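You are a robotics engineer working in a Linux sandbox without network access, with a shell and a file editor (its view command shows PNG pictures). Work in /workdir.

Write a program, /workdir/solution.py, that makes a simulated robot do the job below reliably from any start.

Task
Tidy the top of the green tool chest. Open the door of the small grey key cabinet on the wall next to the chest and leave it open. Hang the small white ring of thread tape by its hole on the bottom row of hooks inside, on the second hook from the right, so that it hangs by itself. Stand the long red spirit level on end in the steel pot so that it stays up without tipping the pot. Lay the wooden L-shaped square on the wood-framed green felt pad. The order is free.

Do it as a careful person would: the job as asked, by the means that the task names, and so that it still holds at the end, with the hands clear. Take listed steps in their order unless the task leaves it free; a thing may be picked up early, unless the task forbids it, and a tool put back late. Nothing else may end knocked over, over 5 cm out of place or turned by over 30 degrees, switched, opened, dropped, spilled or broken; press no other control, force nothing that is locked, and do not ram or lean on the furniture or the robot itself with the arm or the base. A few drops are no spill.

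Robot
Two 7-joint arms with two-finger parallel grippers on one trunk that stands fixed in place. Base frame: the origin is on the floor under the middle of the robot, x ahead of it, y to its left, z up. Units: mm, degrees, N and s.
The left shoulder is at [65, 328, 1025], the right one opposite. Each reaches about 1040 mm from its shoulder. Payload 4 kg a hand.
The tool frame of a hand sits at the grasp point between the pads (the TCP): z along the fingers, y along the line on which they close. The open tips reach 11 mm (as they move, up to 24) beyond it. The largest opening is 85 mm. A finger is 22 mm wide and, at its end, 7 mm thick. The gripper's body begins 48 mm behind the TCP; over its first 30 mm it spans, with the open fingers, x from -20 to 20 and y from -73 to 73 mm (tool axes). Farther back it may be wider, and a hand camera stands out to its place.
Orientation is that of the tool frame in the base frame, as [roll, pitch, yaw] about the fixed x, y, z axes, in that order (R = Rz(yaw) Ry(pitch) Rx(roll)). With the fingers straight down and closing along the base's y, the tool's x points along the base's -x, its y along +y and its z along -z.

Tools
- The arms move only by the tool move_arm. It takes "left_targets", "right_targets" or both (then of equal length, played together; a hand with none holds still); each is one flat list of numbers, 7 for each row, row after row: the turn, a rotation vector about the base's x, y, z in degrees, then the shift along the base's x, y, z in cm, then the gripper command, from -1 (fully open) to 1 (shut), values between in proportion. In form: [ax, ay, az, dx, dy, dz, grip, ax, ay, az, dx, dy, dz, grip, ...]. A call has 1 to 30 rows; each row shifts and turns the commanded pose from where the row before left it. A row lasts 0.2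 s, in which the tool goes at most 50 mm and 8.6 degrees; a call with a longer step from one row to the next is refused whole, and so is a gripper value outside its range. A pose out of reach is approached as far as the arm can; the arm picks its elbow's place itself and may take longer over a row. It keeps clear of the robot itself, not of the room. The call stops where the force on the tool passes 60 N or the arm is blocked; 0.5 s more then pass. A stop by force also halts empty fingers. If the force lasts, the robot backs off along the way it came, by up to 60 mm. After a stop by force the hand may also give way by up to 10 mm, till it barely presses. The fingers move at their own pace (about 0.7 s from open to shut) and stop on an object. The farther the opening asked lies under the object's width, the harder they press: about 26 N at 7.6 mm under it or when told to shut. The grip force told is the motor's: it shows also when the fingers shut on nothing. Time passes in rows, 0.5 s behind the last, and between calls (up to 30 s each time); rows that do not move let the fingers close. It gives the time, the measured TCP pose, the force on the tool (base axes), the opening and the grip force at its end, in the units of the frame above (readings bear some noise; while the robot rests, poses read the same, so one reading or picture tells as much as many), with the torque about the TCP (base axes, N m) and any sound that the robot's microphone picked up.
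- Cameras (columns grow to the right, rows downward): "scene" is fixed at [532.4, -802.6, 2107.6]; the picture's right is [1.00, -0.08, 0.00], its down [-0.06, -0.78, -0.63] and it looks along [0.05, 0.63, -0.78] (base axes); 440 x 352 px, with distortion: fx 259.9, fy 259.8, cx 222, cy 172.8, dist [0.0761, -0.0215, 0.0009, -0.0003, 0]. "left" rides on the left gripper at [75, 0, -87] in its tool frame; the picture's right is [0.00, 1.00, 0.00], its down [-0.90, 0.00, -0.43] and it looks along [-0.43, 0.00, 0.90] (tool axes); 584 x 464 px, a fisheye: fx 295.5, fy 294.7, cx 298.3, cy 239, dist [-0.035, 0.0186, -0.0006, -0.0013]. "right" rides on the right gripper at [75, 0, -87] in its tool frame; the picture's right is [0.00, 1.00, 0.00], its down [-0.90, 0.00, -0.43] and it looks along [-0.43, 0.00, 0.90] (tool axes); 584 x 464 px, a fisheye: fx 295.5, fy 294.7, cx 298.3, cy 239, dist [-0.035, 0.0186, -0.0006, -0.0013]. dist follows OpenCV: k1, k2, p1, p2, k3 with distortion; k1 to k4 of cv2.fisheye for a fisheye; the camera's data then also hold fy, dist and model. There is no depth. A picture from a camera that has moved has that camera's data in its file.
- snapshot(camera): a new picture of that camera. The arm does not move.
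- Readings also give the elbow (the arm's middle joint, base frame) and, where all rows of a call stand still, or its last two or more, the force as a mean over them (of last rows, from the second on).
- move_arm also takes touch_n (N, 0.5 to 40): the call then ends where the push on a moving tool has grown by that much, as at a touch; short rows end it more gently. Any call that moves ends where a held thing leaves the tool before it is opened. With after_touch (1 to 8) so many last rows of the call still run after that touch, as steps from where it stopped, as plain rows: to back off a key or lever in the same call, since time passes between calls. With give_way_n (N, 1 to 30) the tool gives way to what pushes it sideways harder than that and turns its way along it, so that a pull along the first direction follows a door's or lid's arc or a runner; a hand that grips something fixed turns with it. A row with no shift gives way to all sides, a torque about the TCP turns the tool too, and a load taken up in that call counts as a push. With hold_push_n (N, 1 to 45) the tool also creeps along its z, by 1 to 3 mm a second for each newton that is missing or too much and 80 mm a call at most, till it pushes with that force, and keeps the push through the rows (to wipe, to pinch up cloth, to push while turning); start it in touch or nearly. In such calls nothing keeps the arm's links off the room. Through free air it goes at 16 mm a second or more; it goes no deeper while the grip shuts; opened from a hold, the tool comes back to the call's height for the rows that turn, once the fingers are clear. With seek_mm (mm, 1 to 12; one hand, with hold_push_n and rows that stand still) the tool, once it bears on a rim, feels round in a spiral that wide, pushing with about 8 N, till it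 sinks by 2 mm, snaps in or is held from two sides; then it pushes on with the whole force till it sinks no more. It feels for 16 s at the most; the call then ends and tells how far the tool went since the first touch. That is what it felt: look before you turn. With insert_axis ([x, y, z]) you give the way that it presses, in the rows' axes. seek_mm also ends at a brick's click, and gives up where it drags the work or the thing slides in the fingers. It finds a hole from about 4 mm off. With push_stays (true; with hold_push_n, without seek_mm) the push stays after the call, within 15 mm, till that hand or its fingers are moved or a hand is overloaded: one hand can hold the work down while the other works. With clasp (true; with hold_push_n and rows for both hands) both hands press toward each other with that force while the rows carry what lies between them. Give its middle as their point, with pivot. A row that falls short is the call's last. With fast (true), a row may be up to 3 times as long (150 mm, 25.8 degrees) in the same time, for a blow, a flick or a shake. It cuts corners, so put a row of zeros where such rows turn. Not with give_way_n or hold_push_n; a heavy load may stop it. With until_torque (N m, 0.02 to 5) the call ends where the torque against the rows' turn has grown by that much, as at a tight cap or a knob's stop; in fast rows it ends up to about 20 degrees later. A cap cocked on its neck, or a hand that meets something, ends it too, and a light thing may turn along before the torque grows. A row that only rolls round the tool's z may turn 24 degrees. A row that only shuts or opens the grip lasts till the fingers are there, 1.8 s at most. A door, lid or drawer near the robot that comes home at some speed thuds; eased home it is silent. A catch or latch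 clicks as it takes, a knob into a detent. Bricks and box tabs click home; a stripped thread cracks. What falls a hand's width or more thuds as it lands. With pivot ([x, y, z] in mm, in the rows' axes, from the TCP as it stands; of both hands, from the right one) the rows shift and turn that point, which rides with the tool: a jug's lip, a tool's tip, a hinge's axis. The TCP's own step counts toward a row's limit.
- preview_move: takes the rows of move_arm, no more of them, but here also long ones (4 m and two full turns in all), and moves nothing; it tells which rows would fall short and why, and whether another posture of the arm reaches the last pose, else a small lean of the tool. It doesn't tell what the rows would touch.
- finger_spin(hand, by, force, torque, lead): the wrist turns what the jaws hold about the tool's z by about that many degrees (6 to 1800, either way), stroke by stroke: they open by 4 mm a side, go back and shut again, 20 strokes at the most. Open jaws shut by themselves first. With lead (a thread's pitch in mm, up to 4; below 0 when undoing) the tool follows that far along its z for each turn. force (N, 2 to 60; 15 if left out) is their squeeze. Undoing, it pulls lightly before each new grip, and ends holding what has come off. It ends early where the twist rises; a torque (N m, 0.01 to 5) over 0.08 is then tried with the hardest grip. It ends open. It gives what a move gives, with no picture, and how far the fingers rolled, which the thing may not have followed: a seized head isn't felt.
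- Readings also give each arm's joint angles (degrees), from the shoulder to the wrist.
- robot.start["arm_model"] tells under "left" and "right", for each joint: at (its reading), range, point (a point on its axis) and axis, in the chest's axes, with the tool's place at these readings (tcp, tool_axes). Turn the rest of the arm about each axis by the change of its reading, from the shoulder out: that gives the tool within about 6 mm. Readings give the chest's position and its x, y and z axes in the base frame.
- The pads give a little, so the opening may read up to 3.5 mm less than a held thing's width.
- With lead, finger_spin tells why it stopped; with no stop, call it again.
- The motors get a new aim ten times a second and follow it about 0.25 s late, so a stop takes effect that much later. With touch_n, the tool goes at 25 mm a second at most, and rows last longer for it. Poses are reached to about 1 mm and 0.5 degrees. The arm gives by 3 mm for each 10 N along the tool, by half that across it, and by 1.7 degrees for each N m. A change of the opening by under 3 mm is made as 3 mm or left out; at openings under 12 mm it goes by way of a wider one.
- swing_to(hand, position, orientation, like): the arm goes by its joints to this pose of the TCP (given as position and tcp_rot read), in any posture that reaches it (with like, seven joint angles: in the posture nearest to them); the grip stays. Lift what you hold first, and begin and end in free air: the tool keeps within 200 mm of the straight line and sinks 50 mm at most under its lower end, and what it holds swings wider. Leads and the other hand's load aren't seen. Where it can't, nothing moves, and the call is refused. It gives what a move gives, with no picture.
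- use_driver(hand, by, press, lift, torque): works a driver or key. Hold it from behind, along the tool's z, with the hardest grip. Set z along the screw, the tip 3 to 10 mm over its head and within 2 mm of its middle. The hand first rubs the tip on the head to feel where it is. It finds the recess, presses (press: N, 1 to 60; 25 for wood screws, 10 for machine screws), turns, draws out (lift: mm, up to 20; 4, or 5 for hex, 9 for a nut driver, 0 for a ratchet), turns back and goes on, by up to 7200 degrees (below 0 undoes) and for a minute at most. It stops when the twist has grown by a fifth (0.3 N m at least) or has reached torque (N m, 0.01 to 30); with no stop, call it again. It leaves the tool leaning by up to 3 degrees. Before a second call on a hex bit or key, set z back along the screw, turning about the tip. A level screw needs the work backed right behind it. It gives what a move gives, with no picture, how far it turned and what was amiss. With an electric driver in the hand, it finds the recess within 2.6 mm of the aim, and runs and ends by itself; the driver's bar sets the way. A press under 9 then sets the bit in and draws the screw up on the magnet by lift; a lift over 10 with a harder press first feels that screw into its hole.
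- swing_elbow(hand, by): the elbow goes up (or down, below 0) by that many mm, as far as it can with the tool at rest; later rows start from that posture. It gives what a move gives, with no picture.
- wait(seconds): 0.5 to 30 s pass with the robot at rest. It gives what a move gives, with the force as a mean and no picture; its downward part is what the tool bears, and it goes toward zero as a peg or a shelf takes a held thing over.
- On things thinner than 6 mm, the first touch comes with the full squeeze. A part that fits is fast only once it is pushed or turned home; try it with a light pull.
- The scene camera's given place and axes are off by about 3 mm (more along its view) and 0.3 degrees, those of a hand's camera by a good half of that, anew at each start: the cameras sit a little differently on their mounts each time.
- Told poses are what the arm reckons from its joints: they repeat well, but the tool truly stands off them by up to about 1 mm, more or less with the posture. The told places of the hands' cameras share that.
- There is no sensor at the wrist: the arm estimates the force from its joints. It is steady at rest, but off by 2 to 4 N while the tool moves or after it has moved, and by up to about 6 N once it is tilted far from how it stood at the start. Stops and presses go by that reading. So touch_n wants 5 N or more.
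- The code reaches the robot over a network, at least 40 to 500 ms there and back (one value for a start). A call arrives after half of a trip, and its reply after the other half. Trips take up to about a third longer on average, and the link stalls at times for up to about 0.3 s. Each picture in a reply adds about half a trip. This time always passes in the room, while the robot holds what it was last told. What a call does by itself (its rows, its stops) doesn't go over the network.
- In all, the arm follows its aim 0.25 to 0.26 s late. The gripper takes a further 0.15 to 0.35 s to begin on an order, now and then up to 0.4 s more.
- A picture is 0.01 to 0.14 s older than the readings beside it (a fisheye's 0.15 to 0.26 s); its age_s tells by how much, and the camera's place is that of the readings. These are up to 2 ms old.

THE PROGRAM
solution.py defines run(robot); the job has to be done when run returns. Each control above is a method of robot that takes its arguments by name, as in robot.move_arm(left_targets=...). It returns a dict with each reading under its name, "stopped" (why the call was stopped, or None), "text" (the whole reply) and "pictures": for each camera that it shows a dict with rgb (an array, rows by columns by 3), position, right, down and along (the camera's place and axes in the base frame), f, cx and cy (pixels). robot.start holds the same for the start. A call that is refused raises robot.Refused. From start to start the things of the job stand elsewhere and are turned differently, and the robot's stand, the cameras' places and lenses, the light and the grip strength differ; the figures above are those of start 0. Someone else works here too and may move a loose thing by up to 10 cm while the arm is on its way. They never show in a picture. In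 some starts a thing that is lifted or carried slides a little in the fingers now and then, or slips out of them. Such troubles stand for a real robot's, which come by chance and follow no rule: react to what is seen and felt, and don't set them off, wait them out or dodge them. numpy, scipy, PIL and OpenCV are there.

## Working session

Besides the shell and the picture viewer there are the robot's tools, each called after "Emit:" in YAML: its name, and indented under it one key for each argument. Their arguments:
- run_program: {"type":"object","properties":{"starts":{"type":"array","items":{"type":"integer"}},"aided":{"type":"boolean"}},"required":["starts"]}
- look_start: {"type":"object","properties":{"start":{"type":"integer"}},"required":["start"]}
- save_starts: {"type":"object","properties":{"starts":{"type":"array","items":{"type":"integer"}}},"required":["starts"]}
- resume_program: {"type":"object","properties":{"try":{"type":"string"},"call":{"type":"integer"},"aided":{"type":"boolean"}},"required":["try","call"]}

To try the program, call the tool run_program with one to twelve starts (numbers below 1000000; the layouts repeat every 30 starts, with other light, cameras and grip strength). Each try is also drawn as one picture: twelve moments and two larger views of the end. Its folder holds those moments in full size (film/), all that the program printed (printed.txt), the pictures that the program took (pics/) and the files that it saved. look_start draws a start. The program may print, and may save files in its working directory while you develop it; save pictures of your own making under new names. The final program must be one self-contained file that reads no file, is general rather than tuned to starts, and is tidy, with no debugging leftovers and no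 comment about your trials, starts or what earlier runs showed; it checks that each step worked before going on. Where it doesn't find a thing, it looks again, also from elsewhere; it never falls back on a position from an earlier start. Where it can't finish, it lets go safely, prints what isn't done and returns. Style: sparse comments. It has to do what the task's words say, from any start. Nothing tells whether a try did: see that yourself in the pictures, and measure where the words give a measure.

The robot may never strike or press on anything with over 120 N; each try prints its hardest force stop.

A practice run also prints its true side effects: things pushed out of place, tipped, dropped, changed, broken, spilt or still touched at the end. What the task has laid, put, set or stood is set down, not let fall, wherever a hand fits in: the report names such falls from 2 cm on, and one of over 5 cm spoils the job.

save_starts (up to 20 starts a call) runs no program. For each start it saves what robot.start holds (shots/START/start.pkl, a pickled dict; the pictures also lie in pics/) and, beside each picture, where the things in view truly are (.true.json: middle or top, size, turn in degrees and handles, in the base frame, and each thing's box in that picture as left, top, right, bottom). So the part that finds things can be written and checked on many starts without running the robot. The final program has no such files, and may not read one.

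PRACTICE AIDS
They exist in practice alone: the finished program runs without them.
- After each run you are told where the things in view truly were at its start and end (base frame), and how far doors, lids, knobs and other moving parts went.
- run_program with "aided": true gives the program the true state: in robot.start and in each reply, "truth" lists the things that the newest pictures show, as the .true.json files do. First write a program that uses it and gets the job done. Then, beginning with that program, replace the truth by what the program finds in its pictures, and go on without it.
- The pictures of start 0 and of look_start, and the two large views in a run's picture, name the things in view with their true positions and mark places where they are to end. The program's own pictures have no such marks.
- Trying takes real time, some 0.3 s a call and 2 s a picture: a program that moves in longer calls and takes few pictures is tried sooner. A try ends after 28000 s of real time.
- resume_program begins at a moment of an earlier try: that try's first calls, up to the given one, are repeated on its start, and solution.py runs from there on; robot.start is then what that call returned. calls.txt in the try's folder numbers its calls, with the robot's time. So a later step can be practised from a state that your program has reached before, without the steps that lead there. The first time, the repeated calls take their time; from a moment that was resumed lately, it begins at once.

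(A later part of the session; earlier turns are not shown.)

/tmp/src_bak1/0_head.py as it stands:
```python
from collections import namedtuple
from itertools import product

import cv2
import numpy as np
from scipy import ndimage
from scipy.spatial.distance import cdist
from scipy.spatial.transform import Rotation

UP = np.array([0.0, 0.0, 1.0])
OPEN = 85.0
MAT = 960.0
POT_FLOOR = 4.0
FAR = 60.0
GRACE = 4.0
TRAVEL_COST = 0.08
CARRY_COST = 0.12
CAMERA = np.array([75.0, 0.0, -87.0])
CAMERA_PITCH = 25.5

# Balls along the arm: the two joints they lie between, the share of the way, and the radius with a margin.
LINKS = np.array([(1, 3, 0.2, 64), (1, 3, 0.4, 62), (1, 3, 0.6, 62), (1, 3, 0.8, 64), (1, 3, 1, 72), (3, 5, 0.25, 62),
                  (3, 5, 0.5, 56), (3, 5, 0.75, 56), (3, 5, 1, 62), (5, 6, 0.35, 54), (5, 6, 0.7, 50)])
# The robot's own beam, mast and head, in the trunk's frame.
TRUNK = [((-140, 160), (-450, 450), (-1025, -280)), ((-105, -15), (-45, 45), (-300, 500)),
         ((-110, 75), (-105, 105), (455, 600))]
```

```bash
cd /workdir && cat src/h_job.py
```

```text
class Job(Handler):
    """The four steps. Each can be taken up again after any trouble."""

    bumps_at_door_check = None

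    def bump_count(self):
        return sum(len(arm.bumps) for arm in self.arms)

    def door_strokes(self, arm, goal, cost):
        """Ways to take the knob between level pads, in which it can swivel, and to lead it round to the goal."""
        angles = np.linspace(self.door, goal, int(abs(goal - self.door) / 5) + 2)
        spaces = [self.space(arm, 34, touch=["knob"], **self.door_solids(angle)) for angle in angles]
        before, after = (self.space(arm, 62, touch=["knob"], **self.door_solids(angle)) for angle in angles[[0, -1]])
        for first_slant, last_slant, side in product((0, -15, 20, 40), (45, 25, 65), (1, -1)):
            arc = [self.leaf_pose(angle) @ pose(turn(UP, slant) @ tool_axes([1, 0, 0], [0, side, 0]), KNOB) @ pose(p=-9 * UP)
                   for angle, slant in zip(angles, np.linspace(first_slant, last_slant, len(angles)))]
            legs = [(arc[0], before), *zip(arc[1:], spaces[1:]), (arc[-1] @ pose(p=-70 * UP), after)]
            yield Stroke(arm, arc[0] @ pose(p=-70 * UP), legs, cost + abs(first_slant) / 5 + abs(last_slant - 40) / 5)

    def pull_door(self):
        plan = best_strokes([stroke for arm in self.arms for goal, cost in ((98, 0), (88, 20), (80, 70))
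                             for stroke in self.door_strokes(arm, goal, cost)])
        if not plan:
            raise Trouble("no hand can lead the door round")
        arm = plan.stroke.arm
        self.grip(arm, 62)
        self.travel(plan)
        before, at, *arc, _ = plan.stroke.check()
        try:
            self.move(arm, before)
            self.move(arm, at, touch_n=10)
            self.grip(arm, 0)
            if abs(arm.opening - 33) > 6:
                raise Trouble("the fingers missed the knob")
            self.follow(arm, *arc, mm=12)
        finally:
            knob = apply(inv(self.cabinet) @ arm.tcp, 9 * UP)
            if arm.opening > 20:
                self.set_door(max((heading_of(KNOB) - heading_of(knob) + 180) % 360 - 180, 0))
            self.grip(arm, 62)
            self.follow(arm, arm.tcp @ pose(p=-70 * UP), mm=15)

    def open_door(self):
        if self.door is None:
            self.find_cabinet()
        if self.door < WIDE_OPEN:
            self.pull_door()
        for view in self.cabinet_views():
            angle = self.measure_door(view)
            if angle is not None:
                self.set_door(angle)
                if angle < WIDE_OPEN:
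                    raise Trouble("the door is not wide open")
                if self.measure_hooks(view):
                    self.bumps_at_door_check = self.bump_count()
                    return
        raise Trouble("the open cabinet can't be made out")

    def tape_grasps(self):
        return [[grasp_at(self.tape, self.tape.pose[:3, 3], heading, tilt, 54, cost) for heading in range(0, 360, 6)]
                for tilt, cost in ((35, 0), (28, 2), (42, 3), (20, 5), (10, 9), (48, 8), (53, 12))]

    def hang_stroke(self, arm, grip, width, R):
        """Leads the ring, turned by R, level over the hook's tip, lowers it, and draws the open fingers back."""
        y, z = HOOKS[TARGET_HOOK], RAILS[0]
        first, near, over, down = (self.cabinet @ pose(R, (x, y, z + dz)) @ inv(grip)
                                   for x, dz in ((-45, -15), (18, -15), (53, -15), (53, -21)))
        loaded = self.space(arm, width, self.tape.balls_at(grip), ["hook"])
        opened = self.space(arm, 66, touch=["hook"])
        return Stroke(arm, first, [(near, loaded), (over, loaded), (down, loaded), (first, opened)], turned=R)

    def hang_strokes(self, arm, grip, width):
        facing = turn([0, 1, 0], -90) @ turn(UP, -heading_of(grip[2, :3] + 1e-6))
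        return [self.hang_stroke(arm, grip, width, turn([1, 0, 0], roll) @ facing) for roll in range(0, 360, 20)]

    def hang_tape(self):
        tape = self.tape
        if not self.door or self.door < WIDE_OPEN:
            raise Trouble("the door is not open")
        arm = self.take(tape, self.tape_grasps, self.hang_strokes)
        R = self.carry(arm, self.hang_strokes).turned
        for _ in range(4):
            view = self.picture(arm)
            self.measure_grip(arm, view)
            self.measure_hooks(view)
            first, near, over, down, _ = self.adapt(arm, self.hang_stroke, R)
            if close(arm.tcp, near, 2.5, 3):
                break
            self.move(arm, near, mm=12)
        with self.or_back_to(arm, near, first):
            self.move(arm, near, over, mm=3, touch_n=6)
        self.follow(arm, down, mm=1, touch_n=6)
        self.release(arm, shifted(arm.tcp, gap(over, first)[0]), 66)
        tape.hangs = any(map(self.shows_tape_hung, chain([self.picture(arm)], self.cabinet_views())))
        if not tape.hangs:
            self.put(tape, None, sure=False)
            raise Trouble("the tape does not hang on its hook")

    def shows_tape_hung(self, view):
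        hanging = self.cabinet @ pose(turn([0, 1, 0], -90), (54, HOOKS[TARGET_HOOK], RAILS[0] - 24))
        found = fit(TAPE, hanging, [view], (6, 5, 5, 0, 12, 12), axes=self.cabinet[:3, :3])
        return found.share > 0.5 and found.count >= self.tape.least and close(found.pose, hanging, 14)

    def square_grasps(self):
        T = self.square.pose
        groups = []
        for along, across in ((0, 1), (1, 0)):
            for way, tilt, out in product((1, -1), (0, 20, 35, 45, 55, -20, -35), (-10, 15, 40)):
                point = T[:3, 3] + T[:3, along] * out - T[:3, across] * 45
                groups.append([grasp_at(self.square, point, heading_of(way * T[:3, along]), tilt, 30,
                                        abs(tilt - 15) / 5 + (out + 10) / 4)])
        return groups

    def lay_stroke(self, arm, grip, width, yaw, side):
        """Lays the square in the middle of the pad or toward one end; any overhang costs."""
        corners = SQUARE.edges[:, 0] @ turn(UP, yaw).T
        (x, y, _), (length, breadth, _) = -(corners.min(0) + corners.max(0)) / 2, np.ptp(corners, axis=0)
        T = self.pad.pose @ flat_pose(x + side * max(85 - length / 2, 0), y, PAD_HEIGHT, yaw)
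        return self.place_stroke(arm, self.square, grip, width, T, 120, ["pad"],
                                 12 * abs(side) + 3 * max(breadth - 121, 0), way=(yaw, side))

    def lay_strokes(self, arm, grip, width):
        yaws = (-20, -10, 0, 15, 30, 45, 60, 75, 90, 100, 110)
        return [self.lay_stroke(arm, grip, width, yaw + half, side)
                for yaw, half, side in product(yaws, (0, 180), (0, 1, -1)) if not (side and 15 < yaw < 75)]

    def square_lies(self):
        square, pad = self.square, self.pad
        if square.grip is not None or not (square.sure and pad.sure):
            return False
        x, y, _ = np.abs(apply(inv(pad.pose) @ square.pose, SQUARE.edges[:, 0])).max(0)
        return x < 98 and y < 82 and square.floor > MAT

    def lay_square(self):
        square, pad = self.square, self.pad
        self.locate(pad)
        self.locate(square)
        if not self.square_lies():
            self.lay_down(self.carry(self.take(square, self.square_grasps, self.lay_strokes), self.lay_strokes))
        if not self.square_lies():
            raise Trouble("the square does not lie on the pad")

    def lay_down(self, stroke):
        arm, square, pad = stroke.arm, self.square, self.pad
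        for far in (True, False):
            view = self.picture(arm)
            self.measure_grip(arm, view)
            if not self.confirm(view, pad, 20 if far else 8, strict=False) and far:
                self.look_with_other_hand(stroke, pad)
            _, above, at, back = self.adapt(arm, self.lay_stroke, *stroke.way)
            self.move(arm, above)
        with self.or_back_to(arm, above):
            self.lower(arm, at)
        self.release(arm, back)
        self.put(square, flat_pose(*square.pose[:2, 3], MAT + PAD_HEIGHT + 9, heading_of(square.pose[:3, 0])))
        view = self.picture(arm)
        self.confirm(view, square, 20)
        self.confirm(view, pad, 20, strict=False)

    def level_grasps(self):
        T = self.level.pose
        on_edge = abs(T[2, 1]) > 0.7
        spots = [(0, 22)] if on_edge else [(42, 52), (-42, 52)]
        return [[grasp_at(self.level, apply(T, (x, 0, 0)), heading_of(way * T[:3, 0]), tilt, width,
                          abs(tilt) / 3 + 2 * abs(lean), lean) for lean in (0, 6, -6, 12, -12, 18, -18)]
                for (x, width), way, tilt in product(spots, (1, -1), (0, 14, -14, -28))]

    def stand_stroke(self, arm, grip, width, R, pot, height):
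        """Lowers the level, turned by R, from this height over the pot's rim. Its flat should face the other arm."""
        at = pose(R, pot + (POT_FLOOR - 65 + 225) * UP) @ inv(grip)
        loaded = self.space(arm, width, self.level.balls_at(grip), ["pot", "mat"])
        opened = self.space(arm, OPEN)
        slant = 1 - abs(unit(arm.other.kin.shoulder - pot) @ R[:, 2])
        return Stroke(arm, shifted(at, (POT_DEPTH + height) * UP), [(at, loaded), (at @ pose(p=-110 * UP), opened)],
                      50 * slant, turned=R)

    def stand_strokes(self, arm, grip, width):
        return [self.stand_stroke(arm, grip, width, turn(UP, yaw) @ turn([0, 1, 0], end), self.pot.pose[:3, 3], 40)
                for yaw in range(0, 360, 20) for end in (90, -90)]

    def plan_watch(self, stroke, q):
        """A place for the free hand's camera from which it sees the pot's mouth and the flat of the level above it."""
        mouth = apply(self.pot.pose, 65 * UP)
        eyes = []
        for heading, rise, distance in product(range(0, 360, 20), (25, 40), (300, 380, 470)):
            way = turn(UP, heading) @ turn([0, 1, 0], -rise)[:, 0]
            slant = 1 - abs(turn(UP, heading)[:, 0] @ stroke.turned[:, 2])
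            eyes.append((mouth + distance * way, 120 * slant + (distance - 300) / 6 + (40 - rise) / 3))
        return self.plan_look(mouth + 90 * UP, eyes, 17, (0, 30, -30), [mouth, mouth + 60 * UP], (stroke, q))

    def best_watched(self, strokes, weight):
        """The plan that best serves both the hand with the level and the hand that is to watch."""
        best, bound = None, np.inf
        for plan in sorted(filter(None, (best_strokes([s], weight=weight) for s in strokes)), key=lambda plan: plan.cost):
            watch = plan.cost + 15 < bound and self.plan_watch(plan.stroke, plan.firsts[0])
            if watch and plan.cost + watch.cost < bound:
                best, bound = plan._replace(firsts=plan.firsts[:1]), plan.cost + watch.cost
        return best

    def aim_level(self, arm, watcher, R, aside):
        """Brings the level's foot over the pot's mouth, both as the watcher sees them; gives the pot's place so seen."""
        level, foot = self.level, (-225 * np.sign(R[2, 0]), 0, 0)
        for _ in range(5):
            view = self.picture(watcher)
            self.measure_grip(arm, view, level.swivel)
            self.confirm(view, self.pot, 40, strict=False)
            rim = fit(POT, self.pot.pose, [view], (10, 10, 12, 0, 0, 0), self.hiding(self.pot))
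            if rim.share < 0.55 or rim.count < 20:
                self.pot.sure = False
                raise Trouble("the pot's rim can't be made out")
            pot = rim.pose[:3, 3] + aside * R[:, 2]
            above = self.adapt(arm, self.stand_stroke, R, pot, 20)[0]
            if np.linalg.norm(apply(level.pose, foot) - apply(above @ level.grip, foot)) < 2 and close(arm.tcp, above, 8, 1):
                return pot
            self.move(arm, above, mm=12, degrees=2)
        raise Trouble("the level does not keep still over the pot")

    def seat_level(self, arm, R, pot):
        """Goes down inside the pot, which narrows. Where the level catches above the bottom, it is lifted and turned."""

        def try_at(twist):
            stroke = self.stand_stroke(arm, arm.load.grip, arm.load.grasp.width, turn(UP, twist) @ R, pot, 25 - POT_DEPTH)
            if twist and not stroke.possible():
                return np.inf
            at = stroke.legs[0][0]
            self.follow(arm, shifted(arm.tcp, max(stroke.first[2, 3] - arm.tcp[2, 3], 0) * UP), mm=4)
            self.follow(arm, stroke.first, mm=10, degrees=2, touch_n=12)
            self.follow(arm, shifted(at, -6 * UP), mm=1.1, touch_n=5)
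            return arm.tcp[2, 3] - at[2, 3]

        heights = {}
        for twist in (0, 6, 12, -6, -12, 3, 9):
            heights[twist] = try_at(twist)
            if heights[twist] < 5:
                return
        if try_at(min(heights, key=heights.get)) > 35:
            raise Trouble("the level does not go down into the pot")

    def enter_pot(self, arm, watcher, R):
        """Brings the level's foot just inside the pot; gives the pot's place and the pose to draw back to."""
        for aside in (0, 0, 4, -4, 8, -8):
            pot = self.aim_level(arm, watcher, R, aside)
            above = self.adapt(arm, self.stand_stroke, R, pot, 20)[0]
            self.move(arm, shifted(above, -10 * UP), mm=8)
            if not self.follow(arm, shifted(above, -34 * UP), mm=1.5, touch_n=6):
                return pot, above
            self.move(arm, above, mm=8)
        raise Trouble("the level keeps meeting the pot's rim")

    def level_stands(self):
        level, pot = self.level, self.pot
        return level.on_end and level.sure and pot.sure and close(level.pose, shifted(pot.pose, 164 * UP), 45)

    def stand_level(self):
        level, pot = self.level, self.pot
        self.locate(pot)
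        self.locate(level)
        if not level.on_end:
            arm = self.take(level, self.level_grasps, self.stand_strokes)
            stroke = self.carry(arm, self.stand_strokes, self.best_watched)
            watch = self.plan_watch(stroke, arm.q)
            if not watch:
                raise Trouble("the free hand can't get a view of the pot")
            watcher = self.travel(watch)
            place, above = self.enter_pot(arm, watcher, stroke.turned)
            with self.or_back_to(arm, above):
                self.confirm(self.picture(watcher), pot, 15, strict=False)
                self.seat_level(arm, stroke.turned, place)
            self.release(arm, arm.tcp @ pose(p=-110 * UP), OPEN)
            self.confirm(self.picture(watcher), level, 40)
        if not self.level_stands():
            raise Trouble("the level does not stand in the pot")

    def attempt(self, step, tries):
        for _ in range(tries):
            try:
                step()
                return True
            except (Trouble, self.robot.Refused) as trouble:
                print(f"{step.__name__}: {trouble}")
                if isinstance(trouble, Missing):
                    break
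        return False

    def free_hands(self):
        for arm in self.arms:
            if arm.load:
                self.set_aside(arm)

    def let_go(self):
        """The last resort: a load goes straight down until it bears."""
        for arm in self.arms:
            if arm.load:
                self.follow(arm, shifted(arm.tcp, (MAT - arm.tcp[2, 3]) * UP), touch_n=8)
                self.release(arm, arm.tcp @ pose(p=-80 * UP))

    def undone(self):
        door_stands = self.bumps_at_door_check == self.bump_count()
        steps = [(self.open_door, door_stands, "open the key cabinet"),
                 (self.hang_tape, self.tape.hangs, "hang up the tape"),
                 (self.lay_square, self.square_lies(), "lay the square on the pad"),
                 (self.stand_level, self.level_stands(), "stand the level in the pot")]
        return {step: words for step, done, words in steps if not done}

    def run(self):
        steps = list(self.undone())
        if self.attempt(self.survey, 2):
            for step in steps[:-1] + 3 * steps:
                if step in self.undone():
                    self.attempt(step, 4)
                    self.attempt(self.free_hands, 3)
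                    self.attempt(self.return_pot, 3)
            self.attempt(self.let_go, 2)
        left = "; ".join(self.undone().values())
        print(f"Not done: {left}." if left else "The job is done.")


def run(robot):
    Job(robot).run()
```

```bash
cd /workdir && cat src/g_handling.py; grep -v "^ " /tmp/m1.txt | grep -v "job is done" | sort | uniq -c
```

```text
# A way to hold a thing: its pose in the tool frame, a sideways lean of the hand, and the width gripped.
Grasp = namedtuple("Grasp", "grip lean width cost")


def grasp_at(thing, point, heading, tilt, width, cost, lean=0, rise=2):
    """A grasp with the tips `rise` over the thing's foot; the fingers tilt toward the heading and close across it."""
    R = turn(UP, heading) @ turn([0, 1, 0], -tilt) @ np.diag([1.0, -1, -1])
    side = -1 if tilt < 0 else 1
    corner = R @ [-11 * side, 0, finger_reach(width)]
    lowest = np.r_[point[:2], thing.floor + rise] - turn(UP, heading)[:, 0] * side * 11 * (1 - abs(tilt) / 45)
    return Grasp(inv(pose(R, lowest - corner)) @ thing.pose, lean, width, cost)


def heading_of(direction):
    return np.degrees(np.arctan2(direction[1], direction[0]))


def clear_width(width):
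    return min(width + 32, OPEN)


class Handler(Scene):
    """Picks things up and sets them down."""

    pot_home = None

    def read(self, reply):
        stopped = super().read(reply)
        for arm in self.arms:
            if arm.load and arm.opening < arm.load.grasp.width - 9:
                thing = self.unload(arm)
                self.put(thing, thing.pose if thing is self.pot else None, sure=False)
                raise Trouble(f"the {thing.name} slipped out of the fingers")
        return stopped

    def unload(self, arm):
        thing, arm.load = arm.load, None
        thing.grip = None
        self.put(thing, thing.pose)
        return thing

    @contextmanager
    def supposing(self, **changed):
        solids, self.solids = self.solids, {**self.solids, **changed}
        yield
        self.solids = solids

    def room_for(self, thing, poses):
        """The least free space round the thing at each of the poses on the mat."""
        others = [solid for name, group in self.solids.items() if name not in ("mat", thing.name) for solid in group]
        return spare(np.array([thing.balls_at(T)[:, :3] for T in poses]), thing.balls[:, 3], others)

    def pick_stroke(self, arm, thing, grasp):
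        T = thing.pose @ inv(grasp.grip)
        T = pose(turn(np.cross(T[:3, 1], UP), grasp.lean) @ T[:3, :3], T[:3, 3] + UP * abs(grasp.lean) / 4)
        ground = ["mat", "pad"] if thing.floor > MAT else ["mat"]
        opened = self.space(arm, clear_width(grasp.width), touch=ground)
        load = thing.balls_at(inv(T) @ thing.pose) - [0, 0, 0, 3]
        shut = self.space(arm, grasp.width, load, ground, **{thing.name: []})
        above = shifted(T, 75 * unit(UP - T[:3, 2]))
        return Stroke(arm, above, [(T, opened), (shifted(T, 20 * UP), shut), (above, shut)], grasp.cost, grasp=grasp)

    def plan_pick(self, thing, groups, onward, bound=np.inf):
        """The pick that costs least with its best onward stroke, and that cost. Each group's grasps share a sequel."""
        picks = [best_strokes([self.pick_stroke(arm, thing, grasp) for grasp in group])
                 for arm in self.arms if not arm.load for group in groups]
        best = None
        for pick in sorted(filter(None, picks), key=lambda plan: plan.cost):
            if pick.cost + 20 > bound:
                break
            grasp = pick.stroke.grasp
            with self.supposing(**{thing.name: []}):
                sequel = best_strokes(onward(pick.stroke.arm, grasp.grip, grasp.width), pick.last, CARRY_COST)
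            total = pick.cost + (sequel.cost if sequel else REGRASP_COST)
            if total < bound:
                best, bound = pick, total
        return best, bound

    def seize(self, thing, plan, stroke):
        """Goes to the thing, looks at it again and shuts the fingers on it; gives the rest of the stroke."""
        arm, grasp = plan.stroke.arm, plan.stroke.grasp
        self.grip(arm, clear_width(grasp.width))
        self.travel(plan)
        self.confirm(self.picture(arm), thing, 20)
        above, at, *rest = stroke(arm, thing, grasp).check()
        with self.or_back_to(arm, above):
            self.move(arm, above)
            self.move(arm, at, touch_n=10)
            self.confirm(self.picture(arm), thing, 6, strict=False)
            self.grip(arm, 0)
            if abs(arm.opening - grasp.width + 1.5) > 5:
                self.grip(arm, clear_width(grasp.width))
                raise Trouble(f"the fingers missed the {thing.name}")
        arm.load, thing.grasp, thing.grip = thing, grasp, grasp.grip
        thing.rest, thing.taken_at = shifted(thing.pose, (MAT - thing.floor) * UP), at @ grasp.grip
        self.put(thing, thing.pose)
        return rest

    def take(self, thing, grasps, onward):
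        """The arm that holds the thing, after picking it up if need be."""
        if thing.grip is not None:
            return next(arm for arm in self.arms if arm.load is thing)
        self.locate(thing)
        plan, cost = self.plan_pick(thing, grasps(), onward)
        if cost > 65 and self.make_room(thing, grasps(), onward, cost):
            self.locate(thing)
            plan, cost = self.plan_pick(thing, grasps(), onward)
        if not plan:
            raise Trouble(f"no hand reaches the {thing.name}")
        arm = plan.stroke.arm
        self.move(arm, *self.seize(thing, plan, self.pick_stroke), mm=10)
        self.measure_grip(arm, self.picture(arm))
        return arm

    def make_room(self, thing, groups, onward, cost):
        """Slides the pot aside if that makes it much easier to handle the thing; tells whether it did."""
        pot = self.pot
        if self.level.on_end or not pot.sure:
            return False
        with self.supposing(pot=[]):
            free, least = self.plan_pick(thing, groups, onward, cost - 20)
        home = pot.pose[:3, 3] if self.pot_home is None else self.pot_home
        plan, bound = None, cost - 12
        for radius, extra in ((38, 0), (80, 15), (120, 20))[:1 if thing is self.level else 3]:
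            for x, y in circle(radius, 12):
                goal = pose(p=home + [x, y, 0])
                room = self.room_for(pot, [pot.pose] + between(pot.pose, goal, 10, 360))
                if free and bound > least + extra + 5 and room[-1] > 8 and room.min() > min(room[0] - 1, 6):
                    with self.supposing(pot=POT.solids(goal)):
                        better, total = self.plan_pick(thing, groups, onward, bound - extra)
                    if better and (slide := self.plan_slide(goal[:3, 3])):
                        plan, bound = slide, total + extra
        if plan:
            self.pot_home = home
            self.slide_pot(plan)
        return bool(plan)

    def slide_stroke(self, arm, pot, grasp, goal):
        """Takes the pot by its top and moves it, barely lifted, to the goal."""
        pick = self.pick_stroke(arm, pot, grasp)
        (at, opened), (_, shut), _ = pick.legs
        by = goal - pot.pose[:3, 3]
        after = self.space(arm, OPEN, pot=POT.solids(pose(p=goal)))
        legs = [(at, opened), (shifted(at, 7 * UP), shut), (shifted(at, by + 7 * UP), shut), (shifted(at, by), shut),
                (shifted(pick.first, by), after)]
        return Stroke(arm, pick.first, legs, grasp.cost, grasp=grasp, goal=goal)

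    def plan_slide(self, goal):
        grasps = [grasp_at(self.pot, self.pot.pose[:3, 3], heading, tilt, 70, tilt / 2, rise=104)
                  for heading in range(0, 360, 30) for tilt in (0, 15, 30)]
        return best_strokes([self.slide_stroke(arm, self.pot, grasp, goal)
                             for arm in self.arms if not arm.load for grasp in grasps])

    def slide_pot(self, plan):
        arm, pot = plan.stroke.arm, self.pot
        lifted, over, at, back = self.seize(pot, plan, partial(self.slide_stroke, goal=plan.stroke.goal))
        try:
            self.move(arm, lifted, over, mm=5)
            self.lower(arm, at)
        finally:
            if arm.load:
                self.unload(arm)
            self.put(pot, pose(p=np.r_[pot.pose[:2, 3], pot.rest[2, 3]]))
            self.grip(arm, OPEN)
            self.follow(arm, shifted(arm.tcp, gap(at, back)[0]), mm=12)
        self.confirm(self.picture(arm), pot, 20)

    def return_pot(self):
        if self.pot_home is not None and not self.level.on_end:
            self.locate(self.pot)
            away = self.pot.pose[:3, 3] - self.pot_home
            if np.linalg.norm(away) > 45:
                plan = self.plan_slide(self.pot_home + 15 * unit(away))
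                if not plan:
                    raise Trouble("the pot can't be put back")
                self.slide_pot(plan)

    def measure_grip(self, arm, view, swivel=0):
        """Finds how the load sits in the fingers, between which it can slide and swivel."""
        thing, nominal = arm.load, arm.load.grasp.grip

        def fits(swivel, angles):
            return [fit(thing.shape, arm.tcp @ pose(turn([0, 1, 0], angle), (x, 0, z)) @ thing.grip, [view],
                        (6, 0.6, 6, 0.4, swivel, 0.4), axes=arm.tcp[:3, :3], spans=(8, 5, 3, 2, 1.5))
                    for x, z, angle in product((0, -12, 12, -24, 24), (0, -11, 11), angles)]

        found, *others = fits(swivel, [0])
        if found.share < 0.7:
            others += fits(thing.swivel, thing.swivel * np.array([0, -3, 3]))
        found = max([found] + [f for f in others if f.share > 0.7 and f.merit > found.merit + 2], key=lambda f: f.merit)
        if found.share < 0.4 or found.count < 15:
            raise Trouble(f"the {thing.name} can't be made out in the hand")
        shift, rotation = gap(nominal, inv(arm.tcp) @ found.pose)
        thing.grip = pose(turn([0, 1, 0], rotation[1]) @ nominal[:3, :3], nominal[:3, 3] + shift * [1, 0, 1])
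        thing.pose = arm.tcp @ thing.grip

    def look_with_other_hand(self, stroke, thing):
        """Has the free hand look at the thing and then make way for the stroke."""
        arm, before, thing.sure = stroke.arm, thing.pose, False
        self.locate(thing)
        self.park(arm.other, stroke.swept(arm.q))
        if not close(before, thing.pose, 20, 10):
            raise Trouble(f"the {thing.name} has moved")

    def carry(self, arm, onward, choose=best_strokes):
        """Takes the load to the beginning of the best onward stroke."""
        thing = arm.load
        for grip in thing.likely_grips():
            plan = choose(onward(arm, grip, thing.grasp.width), weight=CARRY_COST)
            if plan:
                self.travel(plan)
                return plan.stroke
        self.set_aside(arm)
        raise Trouble(f"the {thing.name} has to be taken another way")

    def adapt(self, arm, stroke, *way):
        """The poses of a stroke with the load as it now sits in the fingers."""
        strokes = [stroke(arm, grip, arm.load.grasp.width, *way) for grip in arm.load.likely_grips()]
        return next(filter(Stroke.possible, strokes), strokes[0]).check()

    def place_stroke(self, arm, thing, grip, width, T, reach, touch, cost=0.0, **notes):
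        """Comes down with the thing from `reach` away to T, lets go and draws back."""
        at = T @ inv(grip)
        loaded = self.space(arm, width, thing.balls_at(grip), touch)
        opened = self.space(arm, clear_width(width), touch=touch)
        back = shifted(at, reach * unit(UP - at[:3, 2]))
        return Stroke(arm, back, [(shifted(at, 25 * UP), loaded), (at, loaded), (back, opened)], cost, **notes)

    def lower(self, arm, at):
        """Goes down until the load bears, which is expected at the given pose."""
        if arm.tcp[2, 3] > at[2, 3] + 12:
            self.move(arm, shifted(at, 9 * UP), touch_n=9)
        for _ in range(3):
            touched = self.follow(arm, shifted(at, -10 * UP), mm=1, touch_n=5)
            if arm.tcp[2, 3] < at[2, 3] + 3:
                break
        if not touched or not close(arm.tcp, at, 14):
            raise Trouble(f"the {arm.load.name} did not come to bear")

    def release(self, arm, back, width=None):
        thing = self.unload(arm)
        self.grip(arm, width or clear_width(thing.grasp.width))
        self.move(arm, back, mm=12)

    def set_aside(self, arm):
        """Puts the load down on a free part of the mat, at worst where it was taken from."""
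        thing = arm.load
        places = [pose(turn(UP, yaw) @ thing.rest[:3, :3], (x, y, thing.rest[2, 3])) for yaw in range(0, 360, 30)
                  for x, y, _ in grid_points(self.chest, (-240, 241), (-120, 161), 0, 40).reshape(-1, 3)]
        options = [(T, max(40 - room, 0) + self.rng.uniform(0, 40))
                   for T, room in zip(places, self.room_for(thing, places)) if room > 8] + [(thing.taken_at, 80)]
        plan = best_strokes([self.place_stroke(arm, thing, thing.grip, thing.grasp.width, T, 80, ["mat", "pad"], cost)
                             for T, cost in options])
        if not plan:
            raise Trouble(f"there is no room to put the {thing.name} down")
        self.travel(plan)
        _, above, at, back = plan.stroke.check()
        with self.or_back_to(arm, above):
            self.move(arm, above)
            self.lower(arm, at)
        self.release(arm, back)
        thing.sure = False
      1 14 hang_tape: the tape has to be taken another way
      1 2 hang_tape: no hand reaches the tape
      1 26 hang_tape: no hand reaches the tape
      1 8 stand_level: no hand reaches the level
      1 9 hang_tape: no hand reaches the tape
      2 Not done: hang up the tape.
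      1 Not done: stand the level in the pot.
     17 hang_tape: no hand reaches the tape
      1 hang_tape: the tape has to be taken another way
      5 stand_level: no hand reaches the level
```

```bash
cd /workdir && cat src/0_head.py src/f_scene.py
```

```text
from collections import namedtuple
from contextlib import contextmanager
from functools import partial
from itertools import chain, product

import cv2
import numpy as np
from scipy import ndimage
from scipy.spatial.distance import cdist
from scipy.spatial.transform import Rotation

UP = np.array([0.0, 0.0, 1.0])
OPEN = 85.0
MAT = 960.0
PAD_HEIGHT = 18.0
POT_FLOOR = 4.0
POT_DEPTH = 126.0
WIDE_OPEN = 76.0
FAR = 60.0
GRACE = 4.0
TRAVEL_COST = 0.08
CARRY_COST = 0.12
PARK_COST = 15.0
BUMP_COST = 60.0
REGRASP_COST = 400.0
CAMERA = np.array([75.0, 0.0, -87.0])
CAMERA_PITCH = 25.5

# Balls along the arm: the two joints they lie between, the share of the way, and the radius with a margin.
LINKS = np.array([(1, 3, 0.2, 64), (1, 3, 0.4, 62), (1, 3, 0.6, 62), (1, 3, 0.8, 64), (1, 3, 1, 72), (3, 5, 0.25, 62),
                  (3, 5, 0.5, 56), (3, 5, 0.75, 56), (3, 5, 1, 62), (5, 6, 0.35, 54), (5, 6, 0.7, 50)])
# The robot's own beam, mast and head, in the trunk's frame.
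TRUNK = [((-140, 160), (-450, 450), (-1025, -280)), ((-105, -15), (-45, 45), (-300, 500)),
         ((-110, 75), (-105, 105), (455, 600))]


class Thing:
    """A loose thing: how it looks, where it was last seen, and how it sits in the hand while it is held."""

    def __init__(self, name, shape, likeness, yaws, least, balls=(), swivel=0, play=0, rests=(np.eye(3),)):
        self.name, self.shape, self.likeness, self.yaws, self.least = name, shape, likeness, yaws, least
        self.balls, self.swivel, self.play, self.rests = np.array(balls, float), swivel, play, rests
        self.pose = self.grip = self.grasp = self.rest = self.taken_at = None
        self.sure = self.hangs = False

    @property
    def floor(self):
        """The height of what it lies on: the mat or the pad."""
        raised = apply(self.pose, self.shape.edges[:, 0])[:, 2].min() > MAT + PAD_HEIGHT / 2
        return MAT + PAD_HEIGHT * (raised and self.shape is not POT)

    @property
    def on_end(self):
        return self.pose is not None and self.grip is None and abs(self.pose[2, 0]) > 0.95

    def balls_at(self, T):
        return np.column_stack([apply(T, self.balls[:, :3]), self.balls[:, 3]])

    def likely_grips(self):
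        """The grip as measured, and then those that differ by a slant too small to matter."""
        return [pose(turn([0, 1, 0], share * self.play)) @ self.grip for share in (0, 0.5, -0.5, 1, -1)]

    def accepts(self, found):
        return found.share > (0.56 if self.shape is POT else 0.7) and found.count >= self.least


def loose_things():
    bar = [(x, y, 0, 15) for x in np.linspace(-213, 213, 19) for y in (-14, 14)]
    wall = [(x, y, z, 10) for x, y in circle(26, 10) for z in (-55, -20, 20, 55)]
    legs = [(a, -45, 0, 17) for a in np.linspace(-48, 48, 7)] + [(-45, a, 0, 17) for a in np.linspace(-30, 48, 6)]
    ring = [(x, y, 0, 10) for x, y in circle(18.5, 10)]
    return [Thing("level", LEVEL, red, np.arange(0, 180, 2), 45, bar, 6, 1, [turn([1, 0, 0], a) for a in (90, 0, 180, 270)]),
            Thing("pot", POT, steel_line, [0], 28, wall),
            Thing("pad", PAD, wood, np.arange(0, 180, 4), 55),
            Thing("square", SQUARE, wood, np.arange(0, 360, 5), 60, legs, 3, 6),
            Thing("tape", TAPE, white, [0], 35, ring, 1.5, 4)]


class Scene(Mover):
    """Keeps track of the chest, the key cabinet and the loose things by looking at them."""

    def __init__(self, robot):
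        super().__init__(robot)
        self.things = loose_things()
        self.level, self.pot, self.pad, self.square, self.tape = self.things
        self.chest = self.cabinet = self.door = None
        for arm in self.arms:
            view = View(robot.start["pictures"][arm.name])
            found = fit(FINGERS, arm.tcp, [view], (5, 5, 5, 0, 0, 0), axes=arm.tcp[:3, :3], spans=(7, 5, 3, 2, 1, 1))
            if found.share > 0.5:
                arm.lens_error = apply(inv(arm.tcp), found.pose[:3, 3])

    def view(self, picture, arm=None):
        view = View(picture, self.solids["trunk"])
        for each in self.arms:
            balls = each.balls(loaded=False)
            view.blockers += ball_solids(balls[:len(LINKS) - 2] if each is arm else balls)
        if arm:
            view.blockers += hand_solids(arm.tcp, arm.opening)
            view.eye -= arm.tcp[:3, :3] @ arm.lens_error
        return view

    def picture(self, arm):
        self.read(self.robot.wait(seconds=0.5))
        return self.view(self.robot.snapshot(camera=arm.name)["pictures"][arm.name], arm)

    def hiding(self, *but):
        """The solids of the things, which may hide others."""
        return [solid for thing in self.things if thing.pose is not None and thing not in but
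                for solid in thing.shape.solids(thing.pose)]

    def put(self, thing, T, sure=True):
        thing.pose, thing.sure = T, sure
        self.solids[thing.name] = [] if T is None or thing.grip is not None else thing.shape.solids(T)

    def set_chest(self, T):
        self.chest = T
        body, *rim = CHEST.solids(T)
        self.solids["mat"] = [body]
        self.solids["chest"] = rim + [Solid(T, *box) for box in CHEST_HANDLES]
        self.solids["room"] = [Solid(T, *box) for box in SURROUNDINGS]
        self.set_cabinet(T @ pose(p=CABINET_FROM_CHEST))

    def set_cabinet(self, T):
        self.cabinet = T
        hooks = [Solid(T, (41, 69), (y - 2, y + 2), (z - 21, z + 2)) for z in RAILS for y in HOOKS]
        self.solids["hook"] = [hooks.pop(TARGET_HOOK)]
        self.solids["case"] = hooks + [Solid(T, *box) for box in CASE_WALLS + [((68, 80), (-298, 0), (-178, 180))]]
        self.work_zones = [Solid(T, (-360, 80), (-450, 110), (-280, 300)),
                           Solid(self.chest, (-400, 470), (-240, 380), (-100, 700))]
        self.set_door(self.door)

    def leaf_pose(self, angle):
        return self.cabinet @ flat_pose(0, 0, 0, -angle)

    def door_solids(self, angle):
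        T = self.leaf_pose(angle)
        return {"leaf": LEAF.solids(T) + [Solid(T, *LOCK_BOX)], "knob": [Solid(T, *KNOB_BOX)]}

    def set_door(self, angle):
        self.door = angle
        self.solids.update(self.door_solids(angle or 0))
        self.solids["door doubt"] = [Solid(self.cabinet, (-70, 80), (-330, 30), (-210, 210))] if angle is None else []

    def plan_look(self, target, eyes, above, rolls=(0, 35, -35, 75, -75), wanted=None, beside=None):
        """A plan to bring a free hand's camera to one of the (place, cost) with a clear view of the target.

        `beside` is a stroke of the other arm, with its first posture, which is not to be hindered.
        """
        wanted = np.atleast_2d(target if wanted is None else wanted)
        strokes = []
        for arm in [arm for arm in self.arms if not arm.load]:
            space = self.present_space(arm)
            walls = self.solids["leaf"] + self.solids["room"]
            stroke, q = beside or (None, arm.other.q)
            if arm.other.load:
                walls += ball_solids(arm.other.balls(q, loaded=False))
            if stroke:
                space.other = stroke.swept(q) + [0, 0, 0, 15]
            for eye, cost in eyes:
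                if any(solid.blocks(eye, wanted, 10).any() for solid in walls):
                    continue
                for roll in rolls:
                    R = tool_axes(target - eye, UP) @ turn(UP, roll) @ turn([0, 1, 0], CAMERA_PITCH - above)
                    T = pose(R, eye - R @ CAMERA)
                    strokes.append(Stroke(arm, T, [(T, space)], cost + abs(roll) / 5))
        return best_strokes(strokes)

    def look(self, target, eyes, above):
        """The view from one of the eyes, or None if no hand gets there."""
        plan = self.plan_look(target, eyes, above)
        return plan and self.picture(self.travel(plan))

    def chest_views(self):
        """One view after another of the chest's top, from its middle, from either end and from closer by."""
        for x, y, reach in ((0, 0, 500), (200, 60, 380), (-190, 60, 380), (170, -90, 330), (-170, -90, 330), (0, 110, 330)):
            eyes = [(apply(self.chest, (x + dx, y + dy, reach + dz)), (abs(dx) + dy - 130) / 12 + abs(dz) / 8)
                    for dx in (0, -90, 90) for dy in (130, 220, 320) for dz in (0, -70)]
            view = self.look(apply(self.chest, (x, y, 0)), eyes, above=17)
            if view:
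                yield view

    def survey(self):
        pictures = self.robot.start["pictures"]
        views = [self.view(pictures["scene"])] + [self.view(pictures[arm.name], arm) for arm in self.arms]
        chest, sure = find_chest(views)
        for arm in sorted(self.arms, key=lambda a: np.linalg.norm(a.tcp[:3, 3] - chest[:3, 3])):
            if not sure:
                self.move(arm, pose(turn([0, 1, 0], -35) @ arm.tcp[:3, :3], arm.tcp[:3, 3] + [0, 0, 130]))
                views.append(self.picture(arm))
                chest, sure = find_chest(views)
        if not sure:
            raise Trouble("the tool chest was not found")
        self.set_chest(chest)
        self.solids["clutter"] = [Solid(chest, (-345, 345), (-235, 235), (0, 140))]
        views = []
        for view in self.chest_views():
            views.append(view)
            self.set_chest(fit(CHEST, self.chest, views, (15, 15, 0, 0, 0, 2), self.hiding(), spans=(25, 15, 8, 5, 3)).pose)
            if all([thing.sure or self.search(thing, views) for thing in self.things]):
                break
        self.solids["clutter"] = find_clutter(self.chest, views, self.hiding())

    def search(self, thing, views):
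        pad = self.solids.get("pad", []) if thing in (self.square, self.tape) else []
        found = find_on_chest(thing, self.chest, views, self.hiding(thing), pad)
        if thing.accepts(found):
            self.put(thing, found.pose)
        return thing.accepts(found)

    def sighting(self, thing, view):
        """True if the view shows the thing, wherever; False if it is missing from its place; else None."""
        if thing.pose is None:
            return self.search(thing, [view])
        others = self.hiding(thing)
        if thing.on_end:
            found = max((fit(thing.shape, thing.pose @ pose(turn([0, 1, 0], lean)), [view], (12, 12, 2, 5, 5, 5), others,
                             spans=(30, 15, 8, 5, 3)) for lean in (0, 5, -5)), key=lambda f: f.merit)
        else:
            found = fit(thing.shape, thing.pose, [view], (10, 10, 0, 0, 0, 5 * (len(thing.yaws) > 1)), others)
        if thing.accepts(found) or found.share > 0.8 and found.count > thing.least / 2:
            self.put(thing, found.pose)
            return True
        missing = found.share < 0.4 and len(thing.shape.showing(thing.pose, view, others)[0]) >= thing.least
        if (missing or not thing.sure) and self.search(thing, [view]):
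            return True
        return False if missing else None

    def update(self, view):
        """Follows the things that lie on the chest."""
        return {thing: self.sighting(thing, view) for thing in self.things if not thing.hangs and thing.grip is None}

    def confirm(self, view, thing, mm, strict=True):
        """Makes sure that the thing lies where it was last seen; unless strict, that nothing speaks against it."""
        before = thing.pose
        seen = self.update(view)[thing]
        if seen is False or strict and not seen:
            thing.sure = False
            raise Trouble(f"the {thing.name} does not show where it was")
        if not close(before, thing.pose, mm, 10):
            raise Trouble(f"the {thing.name} has moved")
        return seen

    def locate(self, thing):
        """Looks for the thing unless its place is known."""
        views = []
        spots = self.chest_views()
        while not thing.sure:
            views.append(next(spots, None))
            if views[-1] is None:
                raise Missing(f"the {thing.name} was not found")
            if not self.update(views[-1])[thing] and len(views) > 1:
                self.search(thing, views)

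    def cabinet_views(self):
        """One view after another of the key cabinet's front."""
        for y, z in ((-170, 20), (-260, -60), (-90, 90)):
            eyes = [(apply(self.cabinet, (x, y + dy, z + dz)), abs(x + 370) / 10 + abs(dy) / 8 + abs(dz) / 10)
                    for x in (-370, -440, -310) for dy in (0, -70, 70) for dz in (0, -80)]
            view = self.look(apply(self.cabinet, (-15, -150, 0)), eyes, above=15)
            if view:
                yield view

    def find_cabinet(self):
        views = []
        for view in self.cabinet_views():
            views.append(view)
            found = max((fit(SHUT_CABINET, self.cabinet @ pose(p=(0, y, z)), views, (12, 20, 20, 0, 0, 0.4),
                             axes=self.cabinet[:3, :3], spans=(25, 15, 8, 5, 3, 2))
                         for y in range(-120, 121, 40) for z in (-40, 0, 40)), key=lambda f: f.merit)
            if found.share > 0.5 and found.count > 50:
                self.door = 0
                return self.set_cabinet(found.pose)
        raise Trouble("the key cabinet was not found")

    def measure_door(self, view):
        """The door's angle as the view shows it, or None."""
        fits = []
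        for angle in range(0, 110, 3):
            _, _, offsets, strong = find_edges(LEAF, self.leaf_pose(angle), view, self.solids["room"], 8)
            fits.append((strong * np.exp(-(offsets / 4) ** 2)).sum() ** 2 / (len(strong) + 1))
        T = self.leaf_pose(3 * int(np.argmax(fits)))
        found = fit(LEAF, T, [view], (1, 1, 1, 0, 0, 5), spans=(10, 6, 4, 3))
        if found.share > 0.55 and found.count > 35:
            return -gap(self.cabinet, found.pose)[1][2]
        return None

    def measure_hooks(self, view):
        found = fit(HOOK_RAILS, self.cabinet, [view], (4, 4, 3, 0, 0, 0.3), self.hiding() + self.solids["leaf"],
                    self.cabinet[:3, :3], (7, 5, 3, 2, 1.5, 1))
        good = found.share > 0.55 and found.count > 60
        if good:
            self.set_cabinet(found.pose)
        return good
```

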